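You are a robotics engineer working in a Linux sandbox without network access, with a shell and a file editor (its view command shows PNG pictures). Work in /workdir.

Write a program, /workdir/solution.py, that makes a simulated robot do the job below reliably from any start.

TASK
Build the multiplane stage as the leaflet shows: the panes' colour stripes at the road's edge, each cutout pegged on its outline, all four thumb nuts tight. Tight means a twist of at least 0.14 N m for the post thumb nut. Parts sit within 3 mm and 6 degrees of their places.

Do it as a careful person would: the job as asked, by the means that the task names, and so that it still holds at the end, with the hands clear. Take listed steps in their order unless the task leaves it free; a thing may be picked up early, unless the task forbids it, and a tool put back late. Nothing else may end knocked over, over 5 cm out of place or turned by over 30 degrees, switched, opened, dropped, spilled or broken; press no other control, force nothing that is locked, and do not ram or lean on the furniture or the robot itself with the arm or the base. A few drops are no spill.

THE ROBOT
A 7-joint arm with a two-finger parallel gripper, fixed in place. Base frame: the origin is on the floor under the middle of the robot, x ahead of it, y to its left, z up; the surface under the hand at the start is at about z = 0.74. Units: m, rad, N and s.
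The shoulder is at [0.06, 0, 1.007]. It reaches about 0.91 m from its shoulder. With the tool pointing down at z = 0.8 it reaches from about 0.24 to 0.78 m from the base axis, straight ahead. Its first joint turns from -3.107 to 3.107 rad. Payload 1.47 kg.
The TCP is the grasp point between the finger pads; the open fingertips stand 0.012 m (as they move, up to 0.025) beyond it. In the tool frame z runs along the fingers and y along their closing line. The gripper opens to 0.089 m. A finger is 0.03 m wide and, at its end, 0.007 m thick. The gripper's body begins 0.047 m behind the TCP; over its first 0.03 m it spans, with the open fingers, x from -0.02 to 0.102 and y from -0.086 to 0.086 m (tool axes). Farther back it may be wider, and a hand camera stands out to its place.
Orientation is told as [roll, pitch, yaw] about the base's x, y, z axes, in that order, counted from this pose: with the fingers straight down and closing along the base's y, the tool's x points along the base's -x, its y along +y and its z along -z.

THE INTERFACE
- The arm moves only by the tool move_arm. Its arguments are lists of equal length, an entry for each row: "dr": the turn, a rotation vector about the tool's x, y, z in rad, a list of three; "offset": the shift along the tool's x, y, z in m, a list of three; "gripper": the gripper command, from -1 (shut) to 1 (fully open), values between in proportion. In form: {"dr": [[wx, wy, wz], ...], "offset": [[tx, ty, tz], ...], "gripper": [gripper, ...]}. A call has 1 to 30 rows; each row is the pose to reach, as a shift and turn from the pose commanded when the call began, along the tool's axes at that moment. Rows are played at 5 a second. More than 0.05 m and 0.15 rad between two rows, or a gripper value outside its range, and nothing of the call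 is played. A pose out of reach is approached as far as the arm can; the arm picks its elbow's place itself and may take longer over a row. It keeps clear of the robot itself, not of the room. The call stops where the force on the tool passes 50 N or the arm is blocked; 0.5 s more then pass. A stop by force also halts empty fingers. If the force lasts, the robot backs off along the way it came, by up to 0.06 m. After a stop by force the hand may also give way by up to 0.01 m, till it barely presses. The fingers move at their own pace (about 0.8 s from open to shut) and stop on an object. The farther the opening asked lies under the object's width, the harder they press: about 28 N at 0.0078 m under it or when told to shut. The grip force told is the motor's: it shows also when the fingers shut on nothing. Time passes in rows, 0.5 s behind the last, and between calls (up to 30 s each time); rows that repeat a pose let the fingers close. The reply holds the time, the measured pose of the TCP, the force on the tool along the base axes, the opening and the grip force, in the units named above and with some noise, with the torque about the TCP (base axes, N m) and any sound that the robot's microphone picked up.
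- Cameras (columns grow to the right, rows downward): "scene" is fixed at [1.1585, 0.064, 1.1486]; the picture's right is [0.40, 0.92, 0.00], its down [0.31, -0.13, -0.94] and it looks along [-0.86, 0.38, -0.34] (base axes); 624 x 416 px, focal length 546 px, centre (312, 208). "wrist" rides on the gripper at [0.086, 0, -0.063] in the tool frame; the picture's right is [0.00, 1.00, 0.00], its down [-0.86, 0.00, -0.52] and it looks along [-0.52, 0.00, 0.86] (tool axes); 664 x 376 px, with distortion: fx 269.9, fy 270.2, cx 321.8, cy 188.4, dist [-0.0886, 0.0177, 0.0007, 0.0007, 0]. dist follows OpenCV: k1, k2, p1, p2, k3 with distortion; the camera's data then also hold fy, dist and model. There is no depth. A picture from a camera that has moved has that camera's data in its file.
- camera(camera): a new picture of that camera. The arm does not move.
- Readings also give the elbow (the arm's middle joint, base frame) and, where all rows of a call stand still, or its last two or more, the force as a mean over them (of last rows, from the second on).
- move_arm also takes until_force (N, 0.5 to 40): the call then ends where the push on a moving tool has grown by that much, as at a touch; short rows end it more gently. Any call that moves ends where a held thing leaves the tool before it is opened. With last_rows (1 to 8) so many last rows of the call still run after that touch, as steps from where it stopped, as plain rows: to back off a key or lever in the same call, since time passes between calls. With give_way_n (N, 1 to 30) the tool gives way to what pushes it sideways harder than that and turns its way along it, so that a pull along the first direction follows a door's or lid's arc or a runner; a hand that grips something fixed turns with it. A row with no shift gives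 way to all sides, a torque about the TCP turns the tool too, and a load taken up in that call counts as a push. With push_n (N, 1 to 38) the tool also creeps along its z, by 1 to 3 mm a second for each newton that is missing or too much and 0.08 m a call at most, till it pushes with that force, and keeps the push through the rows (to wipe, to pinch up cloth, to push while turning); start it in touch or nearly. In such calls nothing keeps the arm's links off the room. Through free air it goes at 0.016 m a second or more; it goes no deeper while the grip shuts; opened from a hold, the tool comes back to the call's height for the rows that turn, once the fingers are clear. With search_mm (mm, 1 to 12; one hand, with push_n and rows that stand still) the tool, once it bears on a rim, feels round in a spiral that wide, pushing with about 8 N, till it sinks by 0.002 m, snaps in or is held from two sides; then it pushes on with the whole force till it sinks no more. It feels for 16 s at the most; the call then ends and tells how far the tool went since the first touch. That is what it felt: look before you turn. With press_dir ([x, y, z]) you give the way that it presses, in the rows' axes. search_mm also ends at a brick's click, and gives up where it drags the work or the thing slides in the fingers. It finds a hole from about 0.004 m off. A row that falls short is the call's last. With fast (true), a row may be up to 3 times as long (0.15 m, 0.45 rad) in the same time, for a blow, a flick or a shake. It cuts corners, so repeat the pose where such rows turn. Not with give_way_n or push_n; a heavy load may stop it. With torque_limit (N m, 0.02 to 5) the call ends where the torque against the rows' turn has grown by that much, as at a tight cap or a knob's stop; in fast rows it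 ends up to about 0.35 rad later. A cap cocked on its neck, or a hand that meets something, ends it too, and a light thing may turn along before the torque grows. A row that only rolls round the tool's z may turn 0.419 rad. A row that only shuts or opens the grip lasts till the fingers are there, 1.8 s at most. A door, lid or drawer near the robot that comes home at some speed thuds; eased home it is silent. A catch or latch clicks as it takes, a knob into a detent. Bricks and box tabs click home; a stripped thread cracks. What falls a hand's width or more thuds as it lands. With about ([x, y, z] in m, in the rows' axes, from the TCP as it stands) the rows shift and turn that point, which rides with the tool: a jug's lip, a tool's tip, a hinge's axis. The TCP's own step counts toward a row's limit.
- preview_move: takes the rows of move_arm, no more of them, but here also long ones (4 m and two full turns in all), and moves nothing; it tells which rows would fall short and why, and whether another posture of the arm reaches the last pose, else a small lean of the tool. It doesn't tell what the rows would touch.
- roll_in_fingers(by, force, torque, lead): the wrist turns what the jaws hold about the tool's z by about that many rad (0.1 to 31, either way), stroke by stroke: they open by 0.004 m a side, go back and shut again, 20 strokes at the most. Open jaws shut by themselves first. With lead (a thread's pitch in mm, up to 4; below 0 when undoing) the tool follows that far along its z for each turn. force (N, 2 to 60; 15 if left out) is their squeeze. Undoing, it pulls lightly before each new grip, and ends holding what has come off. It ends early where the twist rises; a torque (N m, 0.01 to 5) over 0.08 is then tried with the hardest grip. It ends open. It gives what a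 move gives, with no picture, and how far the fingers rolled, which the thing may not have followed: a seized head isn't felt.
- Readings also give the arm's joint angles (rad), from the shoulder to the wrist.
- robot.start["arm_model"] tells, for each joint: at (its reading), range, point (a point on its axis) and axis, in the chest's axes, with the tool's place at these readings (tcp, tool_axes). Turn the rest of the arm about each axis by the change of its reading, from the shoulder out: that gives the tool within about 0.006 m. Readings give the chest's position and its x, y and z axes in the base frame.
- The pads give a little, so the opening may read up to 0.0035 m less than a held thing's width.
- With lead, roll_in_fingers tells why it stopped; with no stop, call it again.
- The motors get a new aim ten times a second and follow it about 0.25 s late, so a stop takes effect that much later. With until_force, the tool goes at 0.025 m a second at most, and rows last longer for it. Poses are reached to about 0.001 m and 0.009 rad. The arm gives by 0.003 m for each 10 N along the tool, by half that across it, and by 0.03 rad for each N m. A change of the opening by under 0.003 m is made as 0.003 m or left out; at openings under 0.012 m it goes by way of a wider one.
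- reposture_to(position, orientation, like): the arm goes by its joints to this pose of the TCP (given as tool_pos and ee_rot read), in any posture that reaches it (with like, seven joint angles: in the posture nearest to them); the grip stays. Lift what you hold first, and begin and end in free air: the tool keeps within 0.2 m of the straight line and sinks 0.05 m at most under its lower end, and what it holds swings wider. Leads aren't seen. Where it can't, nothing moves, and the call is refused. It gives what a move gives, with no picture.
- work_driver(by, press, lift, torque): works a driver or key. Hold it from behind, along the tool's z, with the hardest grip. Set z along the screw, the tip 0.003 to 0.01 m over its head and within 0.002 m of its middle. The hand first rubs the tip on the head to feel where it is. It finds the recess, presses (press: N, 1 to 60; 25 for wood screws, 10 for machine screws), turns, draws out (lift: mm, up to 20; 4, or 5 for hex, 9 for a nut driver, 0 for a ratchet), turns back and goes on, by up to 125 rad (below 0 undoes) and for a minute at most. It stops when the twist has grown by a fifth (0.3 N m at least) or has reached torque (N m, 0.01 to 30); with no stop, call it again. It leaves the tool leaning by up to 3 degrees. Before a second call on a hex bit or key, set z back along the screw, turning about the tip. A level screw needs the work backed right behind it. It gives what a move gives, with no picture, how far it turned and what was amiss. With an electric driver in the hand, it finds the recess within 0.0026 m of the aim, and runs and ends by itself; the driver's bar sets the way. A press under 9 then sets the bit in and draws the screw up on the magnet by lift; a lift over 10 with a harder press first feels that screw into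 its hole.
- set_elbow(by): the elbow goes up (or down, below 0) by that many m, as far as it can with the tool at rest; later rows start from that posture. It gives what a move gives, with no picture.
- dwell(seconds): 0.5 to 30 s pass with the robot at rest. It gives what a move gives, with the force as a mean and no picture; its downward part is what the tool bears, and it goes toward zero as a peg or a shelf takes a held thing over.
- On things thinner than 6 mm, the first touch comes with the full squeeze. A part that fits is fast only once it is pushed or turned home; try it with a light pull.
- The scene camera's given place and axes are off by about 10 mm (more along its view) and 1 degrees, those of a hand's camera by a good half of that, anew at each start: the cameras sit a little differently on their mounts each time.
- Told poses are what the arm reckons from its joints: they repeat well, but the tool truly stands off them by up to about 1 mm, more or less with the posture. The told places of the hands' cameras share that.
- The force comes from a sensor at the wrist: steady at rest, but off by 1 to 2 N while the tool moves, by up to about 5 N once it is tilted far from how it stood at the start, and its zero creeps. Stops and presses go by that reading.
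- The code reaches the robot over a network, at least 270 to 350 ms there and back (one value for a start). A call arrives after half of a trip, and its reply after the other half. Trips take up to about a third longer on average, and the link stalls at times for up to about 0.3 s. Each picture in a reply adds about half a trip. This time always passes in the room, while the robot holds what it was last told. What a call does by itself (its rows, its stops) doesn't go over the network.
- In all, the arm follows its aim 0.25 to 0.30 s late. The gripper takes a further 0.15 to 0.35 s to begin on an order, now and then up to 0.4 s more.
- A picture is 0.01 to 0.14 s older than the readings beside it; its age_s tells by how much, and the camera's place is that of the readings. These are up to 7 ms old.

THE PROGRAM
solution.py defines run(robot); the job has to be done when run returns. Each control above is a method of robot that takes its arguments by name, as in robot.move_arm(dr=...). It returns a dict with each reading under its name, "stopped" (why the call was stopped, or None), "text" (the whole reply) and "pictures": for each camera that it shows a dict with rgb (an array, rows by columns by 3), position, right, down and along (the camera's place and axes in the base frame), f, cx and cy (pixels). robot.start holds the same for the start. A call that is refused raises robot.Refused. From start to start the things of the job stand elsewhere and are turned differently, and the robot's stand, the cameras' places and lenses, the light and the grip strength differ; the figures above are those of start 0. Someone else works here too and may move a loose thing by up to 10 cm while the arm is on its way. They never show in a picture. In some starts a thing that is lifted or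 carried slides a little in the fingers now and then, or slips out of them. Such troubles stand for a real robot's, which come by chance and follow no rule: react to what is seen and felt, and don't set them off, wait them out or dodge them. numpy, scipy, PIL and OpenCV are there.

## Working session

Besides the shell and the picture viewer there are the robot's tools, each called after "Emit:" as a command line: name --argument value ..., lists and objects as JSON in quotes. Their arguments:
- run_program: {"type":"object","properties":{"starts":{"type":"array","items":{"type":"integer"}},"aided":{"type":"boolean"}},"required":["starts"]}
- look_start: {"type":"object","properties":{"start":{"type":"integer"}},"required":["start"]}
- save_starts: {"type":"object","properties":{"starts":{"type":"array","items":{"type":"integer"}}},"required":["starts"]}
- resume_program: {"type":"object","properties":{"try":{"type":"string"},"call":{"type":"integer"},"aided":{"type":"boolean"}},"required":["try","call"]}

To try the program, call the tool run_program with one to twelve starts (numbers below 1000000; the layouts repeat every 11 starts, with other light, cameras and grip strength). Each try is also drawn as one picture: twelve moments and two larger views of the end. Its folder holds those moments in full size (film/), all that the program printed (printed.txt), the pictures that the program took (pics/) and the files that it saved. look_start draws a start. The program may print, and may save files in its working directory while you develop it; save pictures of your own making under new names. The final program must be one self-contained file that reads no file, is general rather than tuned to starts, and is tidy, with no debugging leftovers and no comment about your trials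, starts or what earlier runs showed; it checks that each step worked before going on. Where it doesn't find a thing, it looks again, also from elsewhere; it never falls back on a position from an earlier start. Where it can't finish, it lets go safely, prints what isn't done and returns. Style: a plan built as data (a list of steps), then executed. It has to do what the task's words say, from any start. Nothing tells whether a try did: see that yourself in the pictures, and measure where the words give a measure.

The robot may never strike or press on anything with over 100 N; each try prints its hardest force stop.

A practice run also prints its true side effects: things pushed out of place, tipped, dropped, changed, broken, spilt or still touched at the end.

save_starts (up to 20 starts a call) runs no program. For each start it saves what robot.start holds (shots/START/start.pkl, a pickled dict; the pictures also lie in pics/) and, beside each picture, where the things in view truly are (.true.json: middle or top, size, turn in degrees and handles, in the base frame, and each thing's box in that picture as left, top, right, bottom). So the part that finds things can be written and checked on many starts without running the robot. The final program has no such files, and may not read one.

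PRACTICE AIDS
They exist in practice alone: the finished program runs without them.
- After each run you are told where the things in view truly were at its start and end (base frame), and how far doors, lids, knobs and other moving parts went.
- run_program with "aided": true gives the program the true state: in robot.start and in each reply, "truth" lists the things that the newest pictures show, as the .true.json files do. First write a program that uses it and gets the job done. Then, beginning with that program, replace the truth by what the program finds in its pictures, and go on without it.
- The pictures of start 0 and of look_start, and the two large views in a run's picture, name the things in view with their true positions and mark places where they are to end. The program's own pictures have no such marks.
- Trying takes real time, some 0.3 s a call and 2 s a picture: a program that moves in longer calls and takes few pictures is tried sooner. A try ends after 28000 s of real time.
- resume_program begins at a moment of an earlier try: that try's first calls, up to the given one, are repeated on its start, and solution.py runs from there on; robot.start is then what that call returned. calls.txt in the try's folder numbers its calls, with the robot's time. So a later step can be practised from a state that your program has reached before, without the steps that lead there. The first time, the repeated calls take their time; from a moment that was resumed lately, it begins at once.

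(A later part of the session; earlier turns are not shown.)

```bash
cd /workdir; cat src/70_build.py src/30_arm.py
```

```text
# ---------------------------------------------------------------- building

HOVER = 3 * MM
SNUG, TIGHT, TWIST = 0.12, 0.14, 0.22
PITCH, LEAST_TURN, SWEEP, SWING, STROKES = 1.0 * MM, 27.0, 0.031, 2.3, 16
ATTEMPTS, FETCHES = 10, 7


def guide_points(shape):
    """The holes or pegs by which a part finds its seat."""
    if shape.kind == "cutout":
        return np.c_[shape.pegs * MM, np.full(2, -shape.height)]
    xs, ys = {"pane": (POST_X, POST_Y), "riser": (0, POST_Y), "nut": (0, 0)}[shape.kind]
    return np.array([(x * MM, y * MM, -shape.height) for x in (-xs, xs) for y in (-ys, ys)])


def probes(shape):
    """Offsets from its seat at which to offer a part, till it goes in."""
    turns = [flat(0, 0, 0, turn * DEG) for turn in (12, -12, 24, -24) if shape.hides_pegs]
    return [np.eye(4)] * 2 + turns + [flat(*xy, 0) for xy in circle(0, 0, 1.4 * MM, count=6)[[0, 3, 1, 4, 2, 5]]]


def is_in_seat(shape, T, seat):
    """Whether a part at T sits in a seat; a nut may still be on its way down the thread."""
    error, folds = difference(T, seat), 0 if shape.hides_pegs else shape.folds
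    if shape.kind == "nut":
        return np.hypot(*error[:2]) < 2.7 * MM and -2 * MM < error[2] < 9 * MM and tilt_of(T) < 0.2
    return np.linalg.norm(error[:3]) < 2.7 * MM and tilt_of(T) < 4 * DEG and abs(wrap(folds * (yaw_of(T) - yaw_of(seat)))) <= folds * 5 * DEG


def twist_reached(stop):
    """The twist at which the rolling of a nut ended, from the reason given."""
    figure = re.search(r"about ([\d.]+) N m", stop)
    return float(figure[1]) if figure else TWIST * ("rose to the torque" in stop)


class Builder(Scout):
    """Carries out the steps of the plan."""

    def __init__(self, robot):
        super().__init__(robot)
        self.remaining, self.grip, self.turned = list(PLAN), None, 0.0
        self.mishaps = (Trouble, robot.Refused, ValueError, IndexError)

    # ---- taking and letting go

    def reach_for(self, part, grip):
        """Brings the open fingers round a part, looking at it twice on the way in; returns the grip as it then is."""
        arm, name, views = self.arm, part.shape.name, []
        arm.width = min(FULL_OPENING, grip.opening)
        self.travel(self.aloft(nudged(grip.tool, STANDOFF * grip.way_in + 0.05 * grip.lift), grip.lift))
        for standoff in (STANDOFF, 0.025):
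            views.append(arm.look())
            self.refit(part, views)
            grip = grip_for(grip.way, part.T)
            if Site(self.world, part, part.T, UNDER_WAY).taking(grip) == np.inf:
                raise Rethink(f"the {name} lies otherwise than it seemed")
            self.go(nudged(grip.tool, standoff * grip.way_in), step=0.025)
        if arm.slide(grip.tool[:3, 3] - arm.aim[:3, 3], 4, 4 * MM):
            short = (arm.T[:3, 3] - grip.tool[:3, 3]) @ grip.way_in
            log("approach stopped", short * 1000)
            self.go(nudged(arm.aim, (MM if short < 1.5 * MM else STANDOFF) * grip.way_in), step=0.02)
            if short >= 1.5 * MM:
                self.lose(part, "has something in the way of the fingers")
        return grip

    def take(self, part, grip):
        """Picks a part up and sees how it sits in the fingers."""
        arm = self.arm
        log("TAKE", part.shape.name, inv(self.world.stage) @ part.T, grip)
        self.world.failures.append((part.T[:3, 3], grip.way))
        grip = self.reach_for(part, grip)
        miss = inv(arm.T) @ grip.tool
        arm.set_opening(0)
        log("gripped", arm.opening, grip.width, difference(miss, np.eye(4)) * 1000)
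        if not -4.5 * MM < arm.opening - grip.width < 3 * MM:
            arm.set_opening(min(FULL_OPENING, max(grip.opening, arm.opening + 4 * MM)))
            self.go(nudged(arm.aim, STANDOFF * grip.way_in), step=0.02)
            self.lose(part, "was not gripped as meant")
        self.gripped = [nudged(miss @ hold, (0, -miss[1, 3], 0)) for hold in grip.holds]
        self.held, self.hold, self.grip = part, self.gripped[0], grip
        self.go(raised(arm.aim, 6 * MM), step=3 * MM)
        self.rise(grip.lift)
        self.refit_hold(arm.look(), askew=bool(grip.way.skew or grip.way.roll))

    def let_go(self):
        """Opens the fingers a little and draws them away upwards."""
        arm, part = self.arm, self.held
        part.T = arm.T @ self.hold
        arm.set_opening(min(FULL_OPENING, arm.opening + MM + RELEASE_GAP))
        self.held = None
        self.go(nudged(arm.aim, 0.02 * upward(arm.aim)), step=5 * MM)
        self.rise()

    def lower(self, by, force, step):
        """Lowers the load till it bears on something; tells whether it does."""
        arm = self.arm
        bottom = arm.aim[2, 3] - by
        while arm.aim[2, 3] > bottom + 0.5 * MM:
            before = arm.T[2, 3]
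            stopped = arm.slide((0, 0, bottom - arm.aim[2, 3]), force, step)
            log("lower", stopped, (arm.T[2, 3] - bottom) * 1000, np.array(arm.reading["ft_force"]), arm.reading["ft_torque"])
            self.check_load(stopped and "left the tool" in arm.reading["text"])
            if not stopped or before - arm.T[2, 3] < 0.5 * MM:
                return stopped
        return False

    def put_down(self, T, insist=False):
        """Sets the load down at a pose on the table. Unless it insists, it keeps hold where the load meets something too soon."""
        arm = self.arm
        log("PUT DOWN", inv(self.world.stage) @ T)
        self.travel(drawn_in(raised(T, 0.035) @ inv(self.hold), MM))
        self.refit_hold(arm.look())
        self.go(drawn_in(raised(T, 0.03) @ inv(self.hold), MM), step=0.01)
        self.lower(0.022, 3, 5 * MM) or self.lower(0.013, 2, 1.5 * MM)
        height = (arm.T @ self.hold)[2, 3] - T[2, 3]
        log("put down at", height * 1000)
        if insist or height < 7 * MM + self.held.shape.radius / 8:
            self.go(raised(arm.aim, 0.5 * MM))
            self.let_go()

    def put_back(self):
        """Sets the load down with the hand where it took it."""
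        self.put_down(self.grip.tool @ self.hold, insist=True)

    # ---- moving a part to where it can be taken better

    def outlook(self, part):
        """The step in which a part will be built in, and the world as it will be by then."""
        index = [step.part for step in self.remaining].index(part.shape.name)
        return self.remaining[index], self.world.after(self.remaining[:index])

    def fetch(self, part):
        """Moves a part to a place from which it can be taken to its seat, or turns it nearer to face up."""
        grip = choose_grip(self.world, part)[1]
        if not grip:
            return self.make_room(part)
        place = choose_rest(self.world, part, grip, grip.holds[0], *self.outlook(part))
        if place is None:
            self.world.failures.append((part.T[:3, 3], grip.way))
            raise Rethink(f"there's no place to set the {part.shape.name} down")
        self.take(part, grip)
        self.set_aside(place)

    def set_aside(self, place=None):
        """Sets the load down at the place, or at another, or else where it was; then sees how it has come to lie."""
        world, part = self.world, self.held
        for _ in range(3):
            if place is None or Site(world, part, place, UNDER_WAY).lowering(place @ inv(self.hold), self.grip.width, 0) == np.inf:
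                place = choose_rest(world, part, self.grip, self.hold, *self.outlook(part))
            if place is None:
                break
            with suppress(Rethink):
                self.put_down(place)
            if not self.held:
                return self.review(part)
            world.block(place, part.shape)
            place = None
        self.put_back()
        self.review(part)

    def review(self, part):
        """Sees how a part that was just let go has come to lie. A disc that was let go tipped and
        stands level has its pegs across the axis that it was tipped about."""
        shape, released = part.shape, resting(part.shape, part.T)
        fit = self.inspect(shape, landed(shape, released), part)
        if not fit:
            self.lose(part, "isn't where it was set down")
        part.T = self.world.settled(shape, fit.T)
        if shape.hides_pegs:
            stands_level = tilt_of(part.T) < 0.2 and abs(tilt_of(released) - DISC_TIP) < 0.1
            if stands_level:
                part.T = flat(*part.T[:3, 3], yaw_of(released) + np.pi / 2)
            part.pegs_known = stands_level or 0.2 < tilt_of(part.T) < FALLEN

    def make_room(self, part):
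        """Moves away the nearest of the loose things that hem a part in."""
        near, part.needs_room = cKDTree(part.points), True
        gaps = {other: near.query(other.points)[0].min() for other in self.world.loose if other is not part and other.shape.kind != "pane"}
        for other in sorted(gaps, key=gaps.get):
            if gaps[other] < NEIGHBOURHOOD and choose_grip(self.world, other)[1]:
                return self.fetch(other)
        self.lose(part, "can't be gripped where it lies")

    def clear_the_way(self):
        """Fetches the parts for later steps that lie on others, or that the growing stage would keep the hand from."""
        world = self.world
        for part in world.loose:
            step, later = self.outlook(part)
            if step is not self.remaining[0] and part.shape.kind != "pane":
                hemmed_in = np.linalg.norm(part.T[:2, 3] - world.stage[:2, 3]) < 0.2 and not choose_grip(later, part, step, limit=EASY)[1]
                if (hemmed_in or world.is_perched(part)) and choose_grip(world, part)[1]:
                    self.fetch(part)

    # ---- seating

    def support(self, step, view):
        """The stage's frame as the step's part finds it: a cutout goes by the pane that it stands on."""
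        self.follow_stage(view)
        if SHAPES[step.part].kind != "cutout":
            return self.world.stage
        pane = [part for part in self.world.built if part.shape.kind == "pane"][-1]
        over = [part for part in self.world.built if part.seat[2, 3] > pane.seat[2, 3]]
        fit = fit_edges(pane.shape.edges, pane.T, [self.masked(view, over)], (MM, MM, 0.3 * MM, 0.002, 0.002, 0.01), (4, 3, 2, 2))
        log("pane", fit.score, difference(fit.T, pane.T) * 1000)
        return raised(fit.T, -pane.seat[2, 3])

    def insert(self, step):
        """Lowers the load into its seat, feeling round for it if need be; returns the seat."""
        arm, part, world = self.arm, self.held, self.world
        shape, entry, width = part.shape, entry_of(step), arm.opening
        site = Site(world, part, world.stage @ seat_of(step), UNDER_WAY)
        cost, yaw = site.seating(self.hold, width, entry)
        if cost == np.inf:
            raise Rethink(f"the {shape.name} can't be seated as it is held")
        seat = seat_of(step) @ flat(0, 0, 0, yaw)
        log("INSERT", step, cost)
        self.travel(raised(world.stage @ seat, entry + 0.012) @ inv(self.hold))
        for probe in probes(shape):
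            view = arm.look()
            self.refit_hold(view)
            goal = self.support(step, view) @ seat @ probe
            if Site(world, part, goal, UNDER_WAY).lowering(goal @ inv(self.hold), width, entry) == np.inf:
                log("probe skipped")
                continue
            hover = raised(goal, entry + HOVER) @ inv(self.hold)
            self.go(hover, step=0.01)
            error = arm.settle(hover, apply(self.hold, guide_points(shape)), 0.5 * MM if shape.kind == "nut" else 0.7 * MM, 4)
            log("settled", error * 1000)
            if self.press_home(shape, goal, entry):
                return seat
            self.go(raised(hover, 3 * MM), step=0.01)
        raise Trouble(f"the {shape.name} would not go into its seat")

    def press_home(self, shape, goal, entry):
        """Lowers the load from just over its entry; tells whether it got down to the goal."""
        def height():
            return (self.arm.T @ self.hold)[2, 3] - goal[2, 3]

        if shape.kind == "nut":
            return self.lower(HOVER + 4 * MM, 2, MM)
        self.lower(HOVER + 7 * MM, 1.5 if shape.kind == "pane" else 2, MM)
        log("entered", (height() - entry) * 1000)
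        if height() > entry - 2.5 * MM:
            return False
        if height() > 7 * MM:
            self.lower(height() - 4 * MM, 5, 4 * MM)
        if height() > -0.5 * MM:
            self.lower(height() + 2.5 * MM, 4, 1.5 * MM)
        log("home", difference(self.arm.T @ self.hold, goal) * 1000)
        return height() < 2.2 * MM

    def screw_down(self, nut, seat):
        """Runs a nut that stands on its post down with long strokes, and tightens it once it bears.
        The fingers sweep all round, so their tips stay over whatever stands near the post."""
        arm, width = self.arm, 2 * NUT_RADIUS * MM
        around = self.world.obstacles(seat[:3, 3], nut)
        distance = np.linalg.norm(around[:, :2] - seat[:2, 3], axis=1)
        floor = around[(distance > 8 * MM) & (distance < SWEEP), 2].max() + 1.8 * MM + SWEEP * np.sin(tilt_of(arm.aim))
        tips = pose((*seat[:2, 3], max(floor, seat[2, 3] - 8 * MM) + PITCH), arm.aim[:3, :3])

        def regrip(angle):
            arm.set_opening(width + 8 * MM)
            arm.roll_to(angle)
            tool = tips @ flat(0, 0, -tip_reach(width), yaw_of(inv(tips) @ arm.T))
            self.go(raised(tool, 2 * MM), tool, step=0.01)
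            arm.set_opening(0)
            state("shut", arm, tips)  # dev
            if abs(arm.opening - width) > 4 * MM:
                arm.set_opening(width + 0.012)
                self.lose(nut, "has left its post")

        log("SCREW", (nut.T[2, 3] - seat[2, 3]) * 1000, (tips[2, 3] - seat[2, 3]) * 1000, tilt_of(arm.aim) / DEG)
        arm.set_opening(0)
        for _ in range(STROKES):
            self.turned += arm.roll_to(SWING, PITCH, torque_limit=SNUG)
            state("rolled %.1f" % self.turned, arm, tips)  # dev
            if arm.reading["stopped"] and self.turned > LEAST_TURN:
                regrip(-1.0)
                reply = arm.adopt(arm.robot.roll_in_fingers(by=4, force=15, torque=TWIST, lead=PITCH / MM))
                arm.width = arm.opening
                state("tightened %.1f" % reply["fingers rolled"], arm, tips)  # dev
                if twist_reached(reply["stopped"] or "") >= 1.2 * TIGHT:
                    return
            regrip(-SWING)
        arm.set_opening(width + 8 * MM)
        self.lose(nut, "doesn't get tight")

    def check_seat(self, part, seat):
        """Draws the hand away, and counts the part as built in if it is seen in its seat."""
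        world, shape = self.world, part.shape
        self.rise()
        view = self.masked(self.arm.look(), [other for other in world.built if other.seat[2, 3] >= seat[2, 3] - MM])
        fit = sighting(shape, world.stage @ seat, [view], (1.5 * MM, 1.5 * MM, 0.7 * MM, 0.01, 0.01, 0.04), (5, 4, 3, 2, 2))
        log("seated?", shape.name, fit.merit, fit.score, difference(inv(world.stage) @ fit.T, seat) * 1000)
< truncated lines 298-330 >
...urned = arm.T @ self.hold, 0.0
            self.held = None
            self.screw_down(part, self.world.stage @ seat)
        else:
            self.let_go()
        self.check_seat(part, seat)

    # ---- steps

    def install(self, step):
        """Brings a part to its seat, by way of better places and postures if need be."""
        world = self.world
        for fetched in range(FETCHES):
            parts = [part for part in world.loose if part.shape.name == step.part]
            if not parts:
                raise Trouble(f"no {step.part} was found")
            for part in parts:
                if is_in_seat(part.shape, part.T, world.stage @ seat_of(step)):
                    return self.finish(part, step)
            parts = [part for part in parts if world.is_perched(part)] or parts
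            (cost, grip), part = min(((choose_grip(world, part, step, limit=12), part) for part in parts), key=lambda choice: choice[0][0])
            log("STEP", step, cost)
            if grip and part.pegs_known and (cost < EASY or fetched or not choose_grip(world, part, limit=cost - 4)[1]):
                return self.bring(part, grip, step)
            self.fetch(part)
        raise Trouble(f"the {step.part} can't be taken to its seat")

    def carry_out(self, step):
        """Does a step. After any trouble it frees the hand, takes stock and tries again."""
        trouble, self.turned = None, 0.0
        for _ in range(ATTEMPTS):
            try:
                if self.held:
                    self.set_aside()
                if trouble and not isinstance(trouble, Rethink):
                    self.rise()
                    self.arm.width = FULL_OPENING
                    self.survey()
                if trouble or len(self.remaining) == len(PLAN):
                    self.clear_the_way()
                self.install(step)
                return self.remaining.pop(0)
            except self.mishaps as new:
                trouble = new
                log("TROUBLE", new)
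        raise trouble

    def withdraw(self):
        """Sets down what is still held and takes the hand clear."""
        try:
            if self.held:
                self.put_back()
            self.rise()
            self.arm.width = FULL_OPENING
            self.go(drawn_in(raised(self.arm.aim, 0.06)))
        except self.mishaps as trouble:
            print(f"The hand could not be taken clear: {trouble}.")


def run(robot):
    builder = Builder(robot)
    dev_start(builder)  # dev
    try:
        builder.first_survey()
        for step in PLAN:
            builder.carry_out(step)
        print("The stage is built and its four nuts are tight.")
    except builder.mishaps as trouble:
        print(f"Stopped, because {trouble}. Not done: {', '.join(step.part for step in builder.remaining)}.")
    builder.withdraw()
    dev_end(builder)  # dev


# ---------------------------------------------------------------- the arm

FINGERS_DOWN = np.diag([-1.0, 1.0, -1.0])
MOUNT = pose((0.086, 0, -0.063), [[0, -0.8558, -0.5173], [1, 0, 0], [0, -0.5173, 0.8558]])
SHOULDER = np.array([0.06, 0.0, 1.007])
UPPER_ARM, FOREARM, FOREARM_DROOP, WRIST_OFFSET, HAND_LENGTH = 0.2976, 0.3511, 12.8 * DEG, 0.076, 0.2467
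FULL_OPENING, FINGER_WIDTH = 0.089, 0.030
# A finger's thickness between two distances from its tip, and the corners of the gripper's parts, in mm.
FINGER_PROFILE = np.array([(7, 0, 5), (10, 5, 10), (14, 10, 24), (18, 24, 36), (22, 36, 45), (28, 45, 52),
                           (40, 52, 59), (53, 59, 110)]) * MM
BODY_BOXES = np.array([((-22, -53, -80), (22, 53, -46)), ((-32, -53, -100), (32, 53, -62)),
                       ((-58, -20, -125), (0, 20, -80)), ((-42, -53, -290), (42, 53, -100)),
                       ((66, -20, -100), (112, 20, -50)), ((30, -8, -145), (95, 8, -75))]) * MM
FELL_SHORT = "the arm fell short"


class Trouble(Exception):
    """A step did not come off."""


class Rethink(Trouble):
    """A step has to be planned anew, though nothing has been touched."""


def tool_axes(yaw, lean=0.0, roll=0.0):
    """Fingers down at this yaw, leaning towards the camera's side, and rolled towards one finger."""
    return Rotation.from_euler("yxz", (lean, roll, yaw)).as_matrix() @ FINGERS_DOWN


def tool_yaw(T):
    return yaw_of(T[:3, :3] @ FINGERS_DOWN)


def bearing(point):
    return np.arctan2(point[1] - SHOULDER[1], point[0] - SHOULDER[0])


def tip_reach(opening):
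    """How far the fingertips stand beyond the TCP."""
    return np.sqrt(0.056 ** 2 - ((opening - 0.017) / 2) ** 2) - 0.0313


def wrist_pose(T):
    """The reach to spare for a tool pose, and about where the last joint then stands."""
    flange = T[:3, 3] - HAND_LENGTH * T[:3, 2] - SHOULDER
    outward = unit(flange - (flange @ T[:3, 2]) * T[:3, 2])
    spare = UPPER_ARM + FOREARM - np.linalg.norm(flange - WRIST_OFFSET * outward)
    return spare, np.arctan2(-outward @ T[:3, 1], outward @ T[:3, 0])


def wrist_swing(T):
    """About how far the forearm has to roll for a tool pose, with the elbow up."""
    flange = T[:3, 3] - HAND_LENGTH * T[:3, 2] - SHOULDER
    wrist = flange - WRIST_OFFSET * unit(flange - (flange @ T[:3, 2]) * T[:3, 2])
    span, ahead = np.linalg.norm(wrist), unit(wrist * (1, 1, 0))
    pitch = (np.arcsin(wrist[2] / span) - FOREARM_DROOP
             - np.arccos(np.clip((span ** 2 + FOREARM ** 2 - UPPER_ARM ** 2) / (2 * span * FOREARM), -1, 1)))
    return abs(np.arctan2(T[:3, 2] @ np.cross(UP, ahead), T[:3, 2] @ (np.sin(pitch) * ahead - np.cos(pitch) * UP)))


def can_reach(T, spare=0.004, twist=2.5):
    left, angle = wrist_pose(T)
    return left >= spare and abs(angle) <= twist


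def drawn_in(T, spare=0.006):
    """The pose, shifted towards the robot as far as is needed to reach it."""
    for _ in range(4):
        missing = spare - wrist_pose(T)[0]
        if missing > 0:
            towards = unit((T[:3, 3] - HAND_LENGTH * T[:3, 2] - SHOULDER) * (1, 1, 0))
            T = nudged(T, -missing * towards)
    return T


def unwound_yaw(T):
    """The tool's yaw, counted so that it changes evenly within the range of the last joint."""
    middle = bearing(T[:3, 3] - HAND_LENGTH * T[:3, 2]) - np.pi
    return middle + wrap(tool_yaw(T) - middle)


def finger_boxes(opening):
    """The fingers as boxes in the tool's frame."""
    thickness, start, end = FINGER_PROFILE.T
    tip, inner, half = tip_reach(opening), np.full(len(start), opening / 2), np.full(len(start), FINGER_WIDTH / 2)
    outer = np.minimum(inner + thickness, 0.087)
    return np.vstack([np.stack([np.c_[-half, low, tip - end], np.c_[half, high, tip - start]], 1)
                      for low, high in ((inner, outer), (-outer, -inner))])


def hand_boxes(opening):
    return np.vstack([finger_boxes(opening), BODY_BOXES])


def upward(T):
    """The way up within the plane of the pads."""
    return unit(UP - T[2, 1] * T[:3, 1])


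def lowest(T, boxes):
    """The height of the lowest corner of boxes that ride with the pose."""
    return T[2, 3] + (boxes * T[2, :3]).min(1).sum(1).min()


def overlook(point, yaw, lean, distance):
    """A tool pose whose camera sees the point from this far, clear of the fingers."""
    for yaw, lean in [(yaw, lean)] + [(bearing(point) - np.pi, more * DEG) for more in (20, 30, 40, 50)]:
        axes = tool_axes(yaw, lean)
        T = pose(point - axes @ apply(MOUNT, distance * unit((0, -0.17, 1))), axes)
        if can_reach(T, spare=-0.03):
            break
    return drawn_in(T)


def between(A, B, pivot=(0, 0, 0), step=0.04, turn=0.13):
    """Tool poses from A to B. The pivot, a point that rides with the tool, goes straight."""
    yaw_a, yaw_b = unwound_yaw(A), unwound_yaw(B)
    lean_a, lean_b = (flat(0, 0, 0, -yaw)[:3, :3] @ T[:3, :3] for yaw, T in ((yaw_a, A), (yaw_b, B)))
    tilt, start, end = rotvec(lean_a.T @ lean_b), apply(A, pivot), apply(B, pivot)
    angle = np.hypot(yaw_b - yaw_a, np.linalg.norm(tilt))
    count = int(max(1, np.ceil((np.linalg.norm(end - start) + angle * np.linalg.norm(pivot)) / step),
                    np.ceil(angle / turn)))
    poses = []
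    for share in np.arange(1, count) / count:
        axes = flat(0, 0, 0, yaw_a + share * (yaw_b - yaw_a))[:3, :3] @ lean_a @ pose(turn=share * tilt)[:3, :3]
        poses.append(pose(start + share * (end - start) - axes @ pivot, axes))
    return poses + [B]


class Arm:
    """Moves by poses in the base frame, and keeps track of the pose last commanded."""

    def __init__(self, robot):
        self.robot, self.reading = robot, robot.start
        self.eye, self.gain, self.bias = np.eye(4), 1.0, np.zeros(6)
        self.width, self.mount_readings = FULL_OPENING, []
        self.first_view = self.look()
        self.aim = self.T

    @property
    def told(self):
        return pose(self.reading["tool_pos"], Rotation.from_euler("xyz", self.reading["ee_rot"]).as_matrix() @ FINGERS_DOWN)

    @property
    def T(self):
        return nudged(self.told, self.bias[:3], self.bias[3:])

    @property
    def opening(self):
        return self.reading["opening"]

    @property
    def roll(self):
        return self.reading["joint angles"][6]

    def told_mount(self, view):
        """The camera's told pose on the tool. It may lie off along the view, which shows apart from
        the readings' own offset as the hand is turned."""
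        self.mount_readings.append((view.told[:3, 2], difference(view.told @ inv(MOUNT), self.told)[:3]))
        along, off = np.transpose(self.mount_readings[:20], (1, 0, 2))
        weights = along - 0.98 * along.mean(0)
        return MOUNT @ flat(0, 0, np.sum(weights * off) / np.sum(weights * along))

    def view_of(self, picture):
        view = View(picture, self.eye)
        view.image, view.tool = view.image * self.gain, view.told @ inv(self.told_mount(view))
        self.bias = difference(view.tool, self.told)
        return view.hidden_by(view.tool, np.vstack([finger_boxes(self.opening + MM), BODY_BOXES[:1]]))

    def look(self):
        return self.view_of(self.robot.camera(camera="wrist")["pictures"]["wrist"])

    def adopt(self, reply):
        """Takes over the reply of a call that moved the tool by itself."""
        self.reading = reply
        self.aim = self.T
        return reply

    def play(self, poses, **options):
        """One call that plays the poses as rows."""
        rows = [inv(self.aim) @ T for T in poses]
        grip = float(np.clip(2 * self.width / FULL_OPENING - 1, -1, 1))
        self.reading = self.robot.move_arm(dr=[rotvec(row).tolist() for row in rows],
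                                           offset=[row[:3, 3].tolist() for row in rows],
                                           gripper=[grip] * len(rows), **options)
        start, self.aim = self.aim, poses[-1]
        way = self.aim[:3, 3] - start[:3, 3]
        if self.reading["stopped"]:
            self.aim = nudged(start, unit(way) * (unit(way) @ (self.T[:3, 3] - start[:3, 3])))
        error = difference(self.T, self.aim)
        if np.linalg.norm(error[:3]) > 4 * MM or np.linalg.norm(error[3:]) > 0.025:
            log("off aim", error * 1000, self.reading["text"][-420:-120])
            self.aim = self.T
            return self.reading["stopped"] or (FELL_SHORT if "out of reach" in self.reading["text"] else None)
        if not options and np.linalg.norm(way) > 0.03:
            self.aim = nudged(self.aim, 0.2 * error[:3], 0.2 * error[3:])
        return self.reading["stopped"]

    def follow(self, poses, **options):
        """Goes through closely spaced poses; returns why it was stopped, or None."""
        while poses:
            poses = between(self.aim, poses[0], step=0.049, turn=0.148) + poses[1:]
            stop = self.play(poses[:24], **options)
            if stop:
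                return stop
            poses = poses[24:]
        return None

    def roll_to(self, angle, lead=0.0, **options):
        """Rolls the hand till its last joint stands at about the angle, going ahead by the lead for
        each turn; returns how far it rolled."""
        start, joint = self.T, self.roll
        turns = np.linspace(0, angle - joint, int(abs(angle - joint) / 0.4) + 2)[1:]
        self.play([self.aim @ flat(0, 0, lead * turn / (2 * np.pi), turn) for turn in turns], **options)
        return self.roll - joint + wrap(yaw_of(inv(start) @ self.T) - self.roll + joint)

    def straighten(self):
        """Brings the elbow back over the line to the hand if it has drifted aside. The hand has to be in free air."""
        q, T = self.reading["joint angles"], self.T
        heading = bearing(T[:3, 3] - HAND_LENGTH * T[:3, 2])
        if max(abs(q[0] - heading), abs(q[2])) > 0.7:
            like = [float(angle) for angle in (heading, q[1] * np.cos(q[2]), 0, q[3], 0, q[5], wrist_pose(T)[1])]
            self.move(drawn_in(raised(self.aim, 0.03)))
            try:
                self.adopt(self.robot.reposture_to(position=self.reading["tool_pos"], orientation=self.reading["ee_rot"], like=like))
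            except self.robot.Refused:
                self.adopt(self.robot.set_elbow(by=0.2))
            log("straightened", q, self.reading["joint angles"], self.reading["stopped"])

    def move(self, *goals, pivot=(0, 0, 0), step=0.04, **options):
        """Goes through the goals in straight lines, drawing in what lies out of reach between them."""
        poses = [self.aim]
        for goal in goals:
            leg = between(poses[-1], goal, pivot, step)
            for T in [drawn_in(T, 0.002) for T in leg[:-1]] + [goal]:
                poses += between(poses[-1], T, step=0.049, turn=0.148)
        return self.follow(poses[1:], **options)

    def slide(self, shift, force, step):
        """Shifts the tool slowly; tells whether it met something on the way."""
        count = int(np.ceil(np.linalg.norm(shift) / step))
        poses = [nudged(self.aim, np.asarray(shift) * k / count) for k in range(1, count + 1)]
        return self.follow(poses, until_force=force) is not None

    def set_opening(self, width):
        self.width = width
        self.follow([self.aim] * 2)

    def wait(self):
        self.reading = self.robot.dwell(seconds=0.5)

    def settle(self, goal, points, tolerance=0.45 * MM, tries=6):
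        """Brings the points, which ride with the tool, sideways onto their places for the goal pose.
        The joints stick over short ways, so each correction is run up to from above."""
        for _ in range(tries):
            error = np.linalg.norm((apply(self.T, points) - apply(goal, points))[:, :2], axis=1).max()
            if error < tolerance and abs(self.T[2, 3] - goal[2, 3]) < 1.5 * MM:
                break
            miss, offset = difference(goal, self.T), difference(self.aim, self.T)
            aim = nudged(self.aim, miss[:3] - 0.4 * offset[:3], miss[3:] - 0.4 * offset[3:])
            self.move(nudged(aim, (0, 0, 3 * MM), (0, 0, 0.012)), aim)
        return error
```

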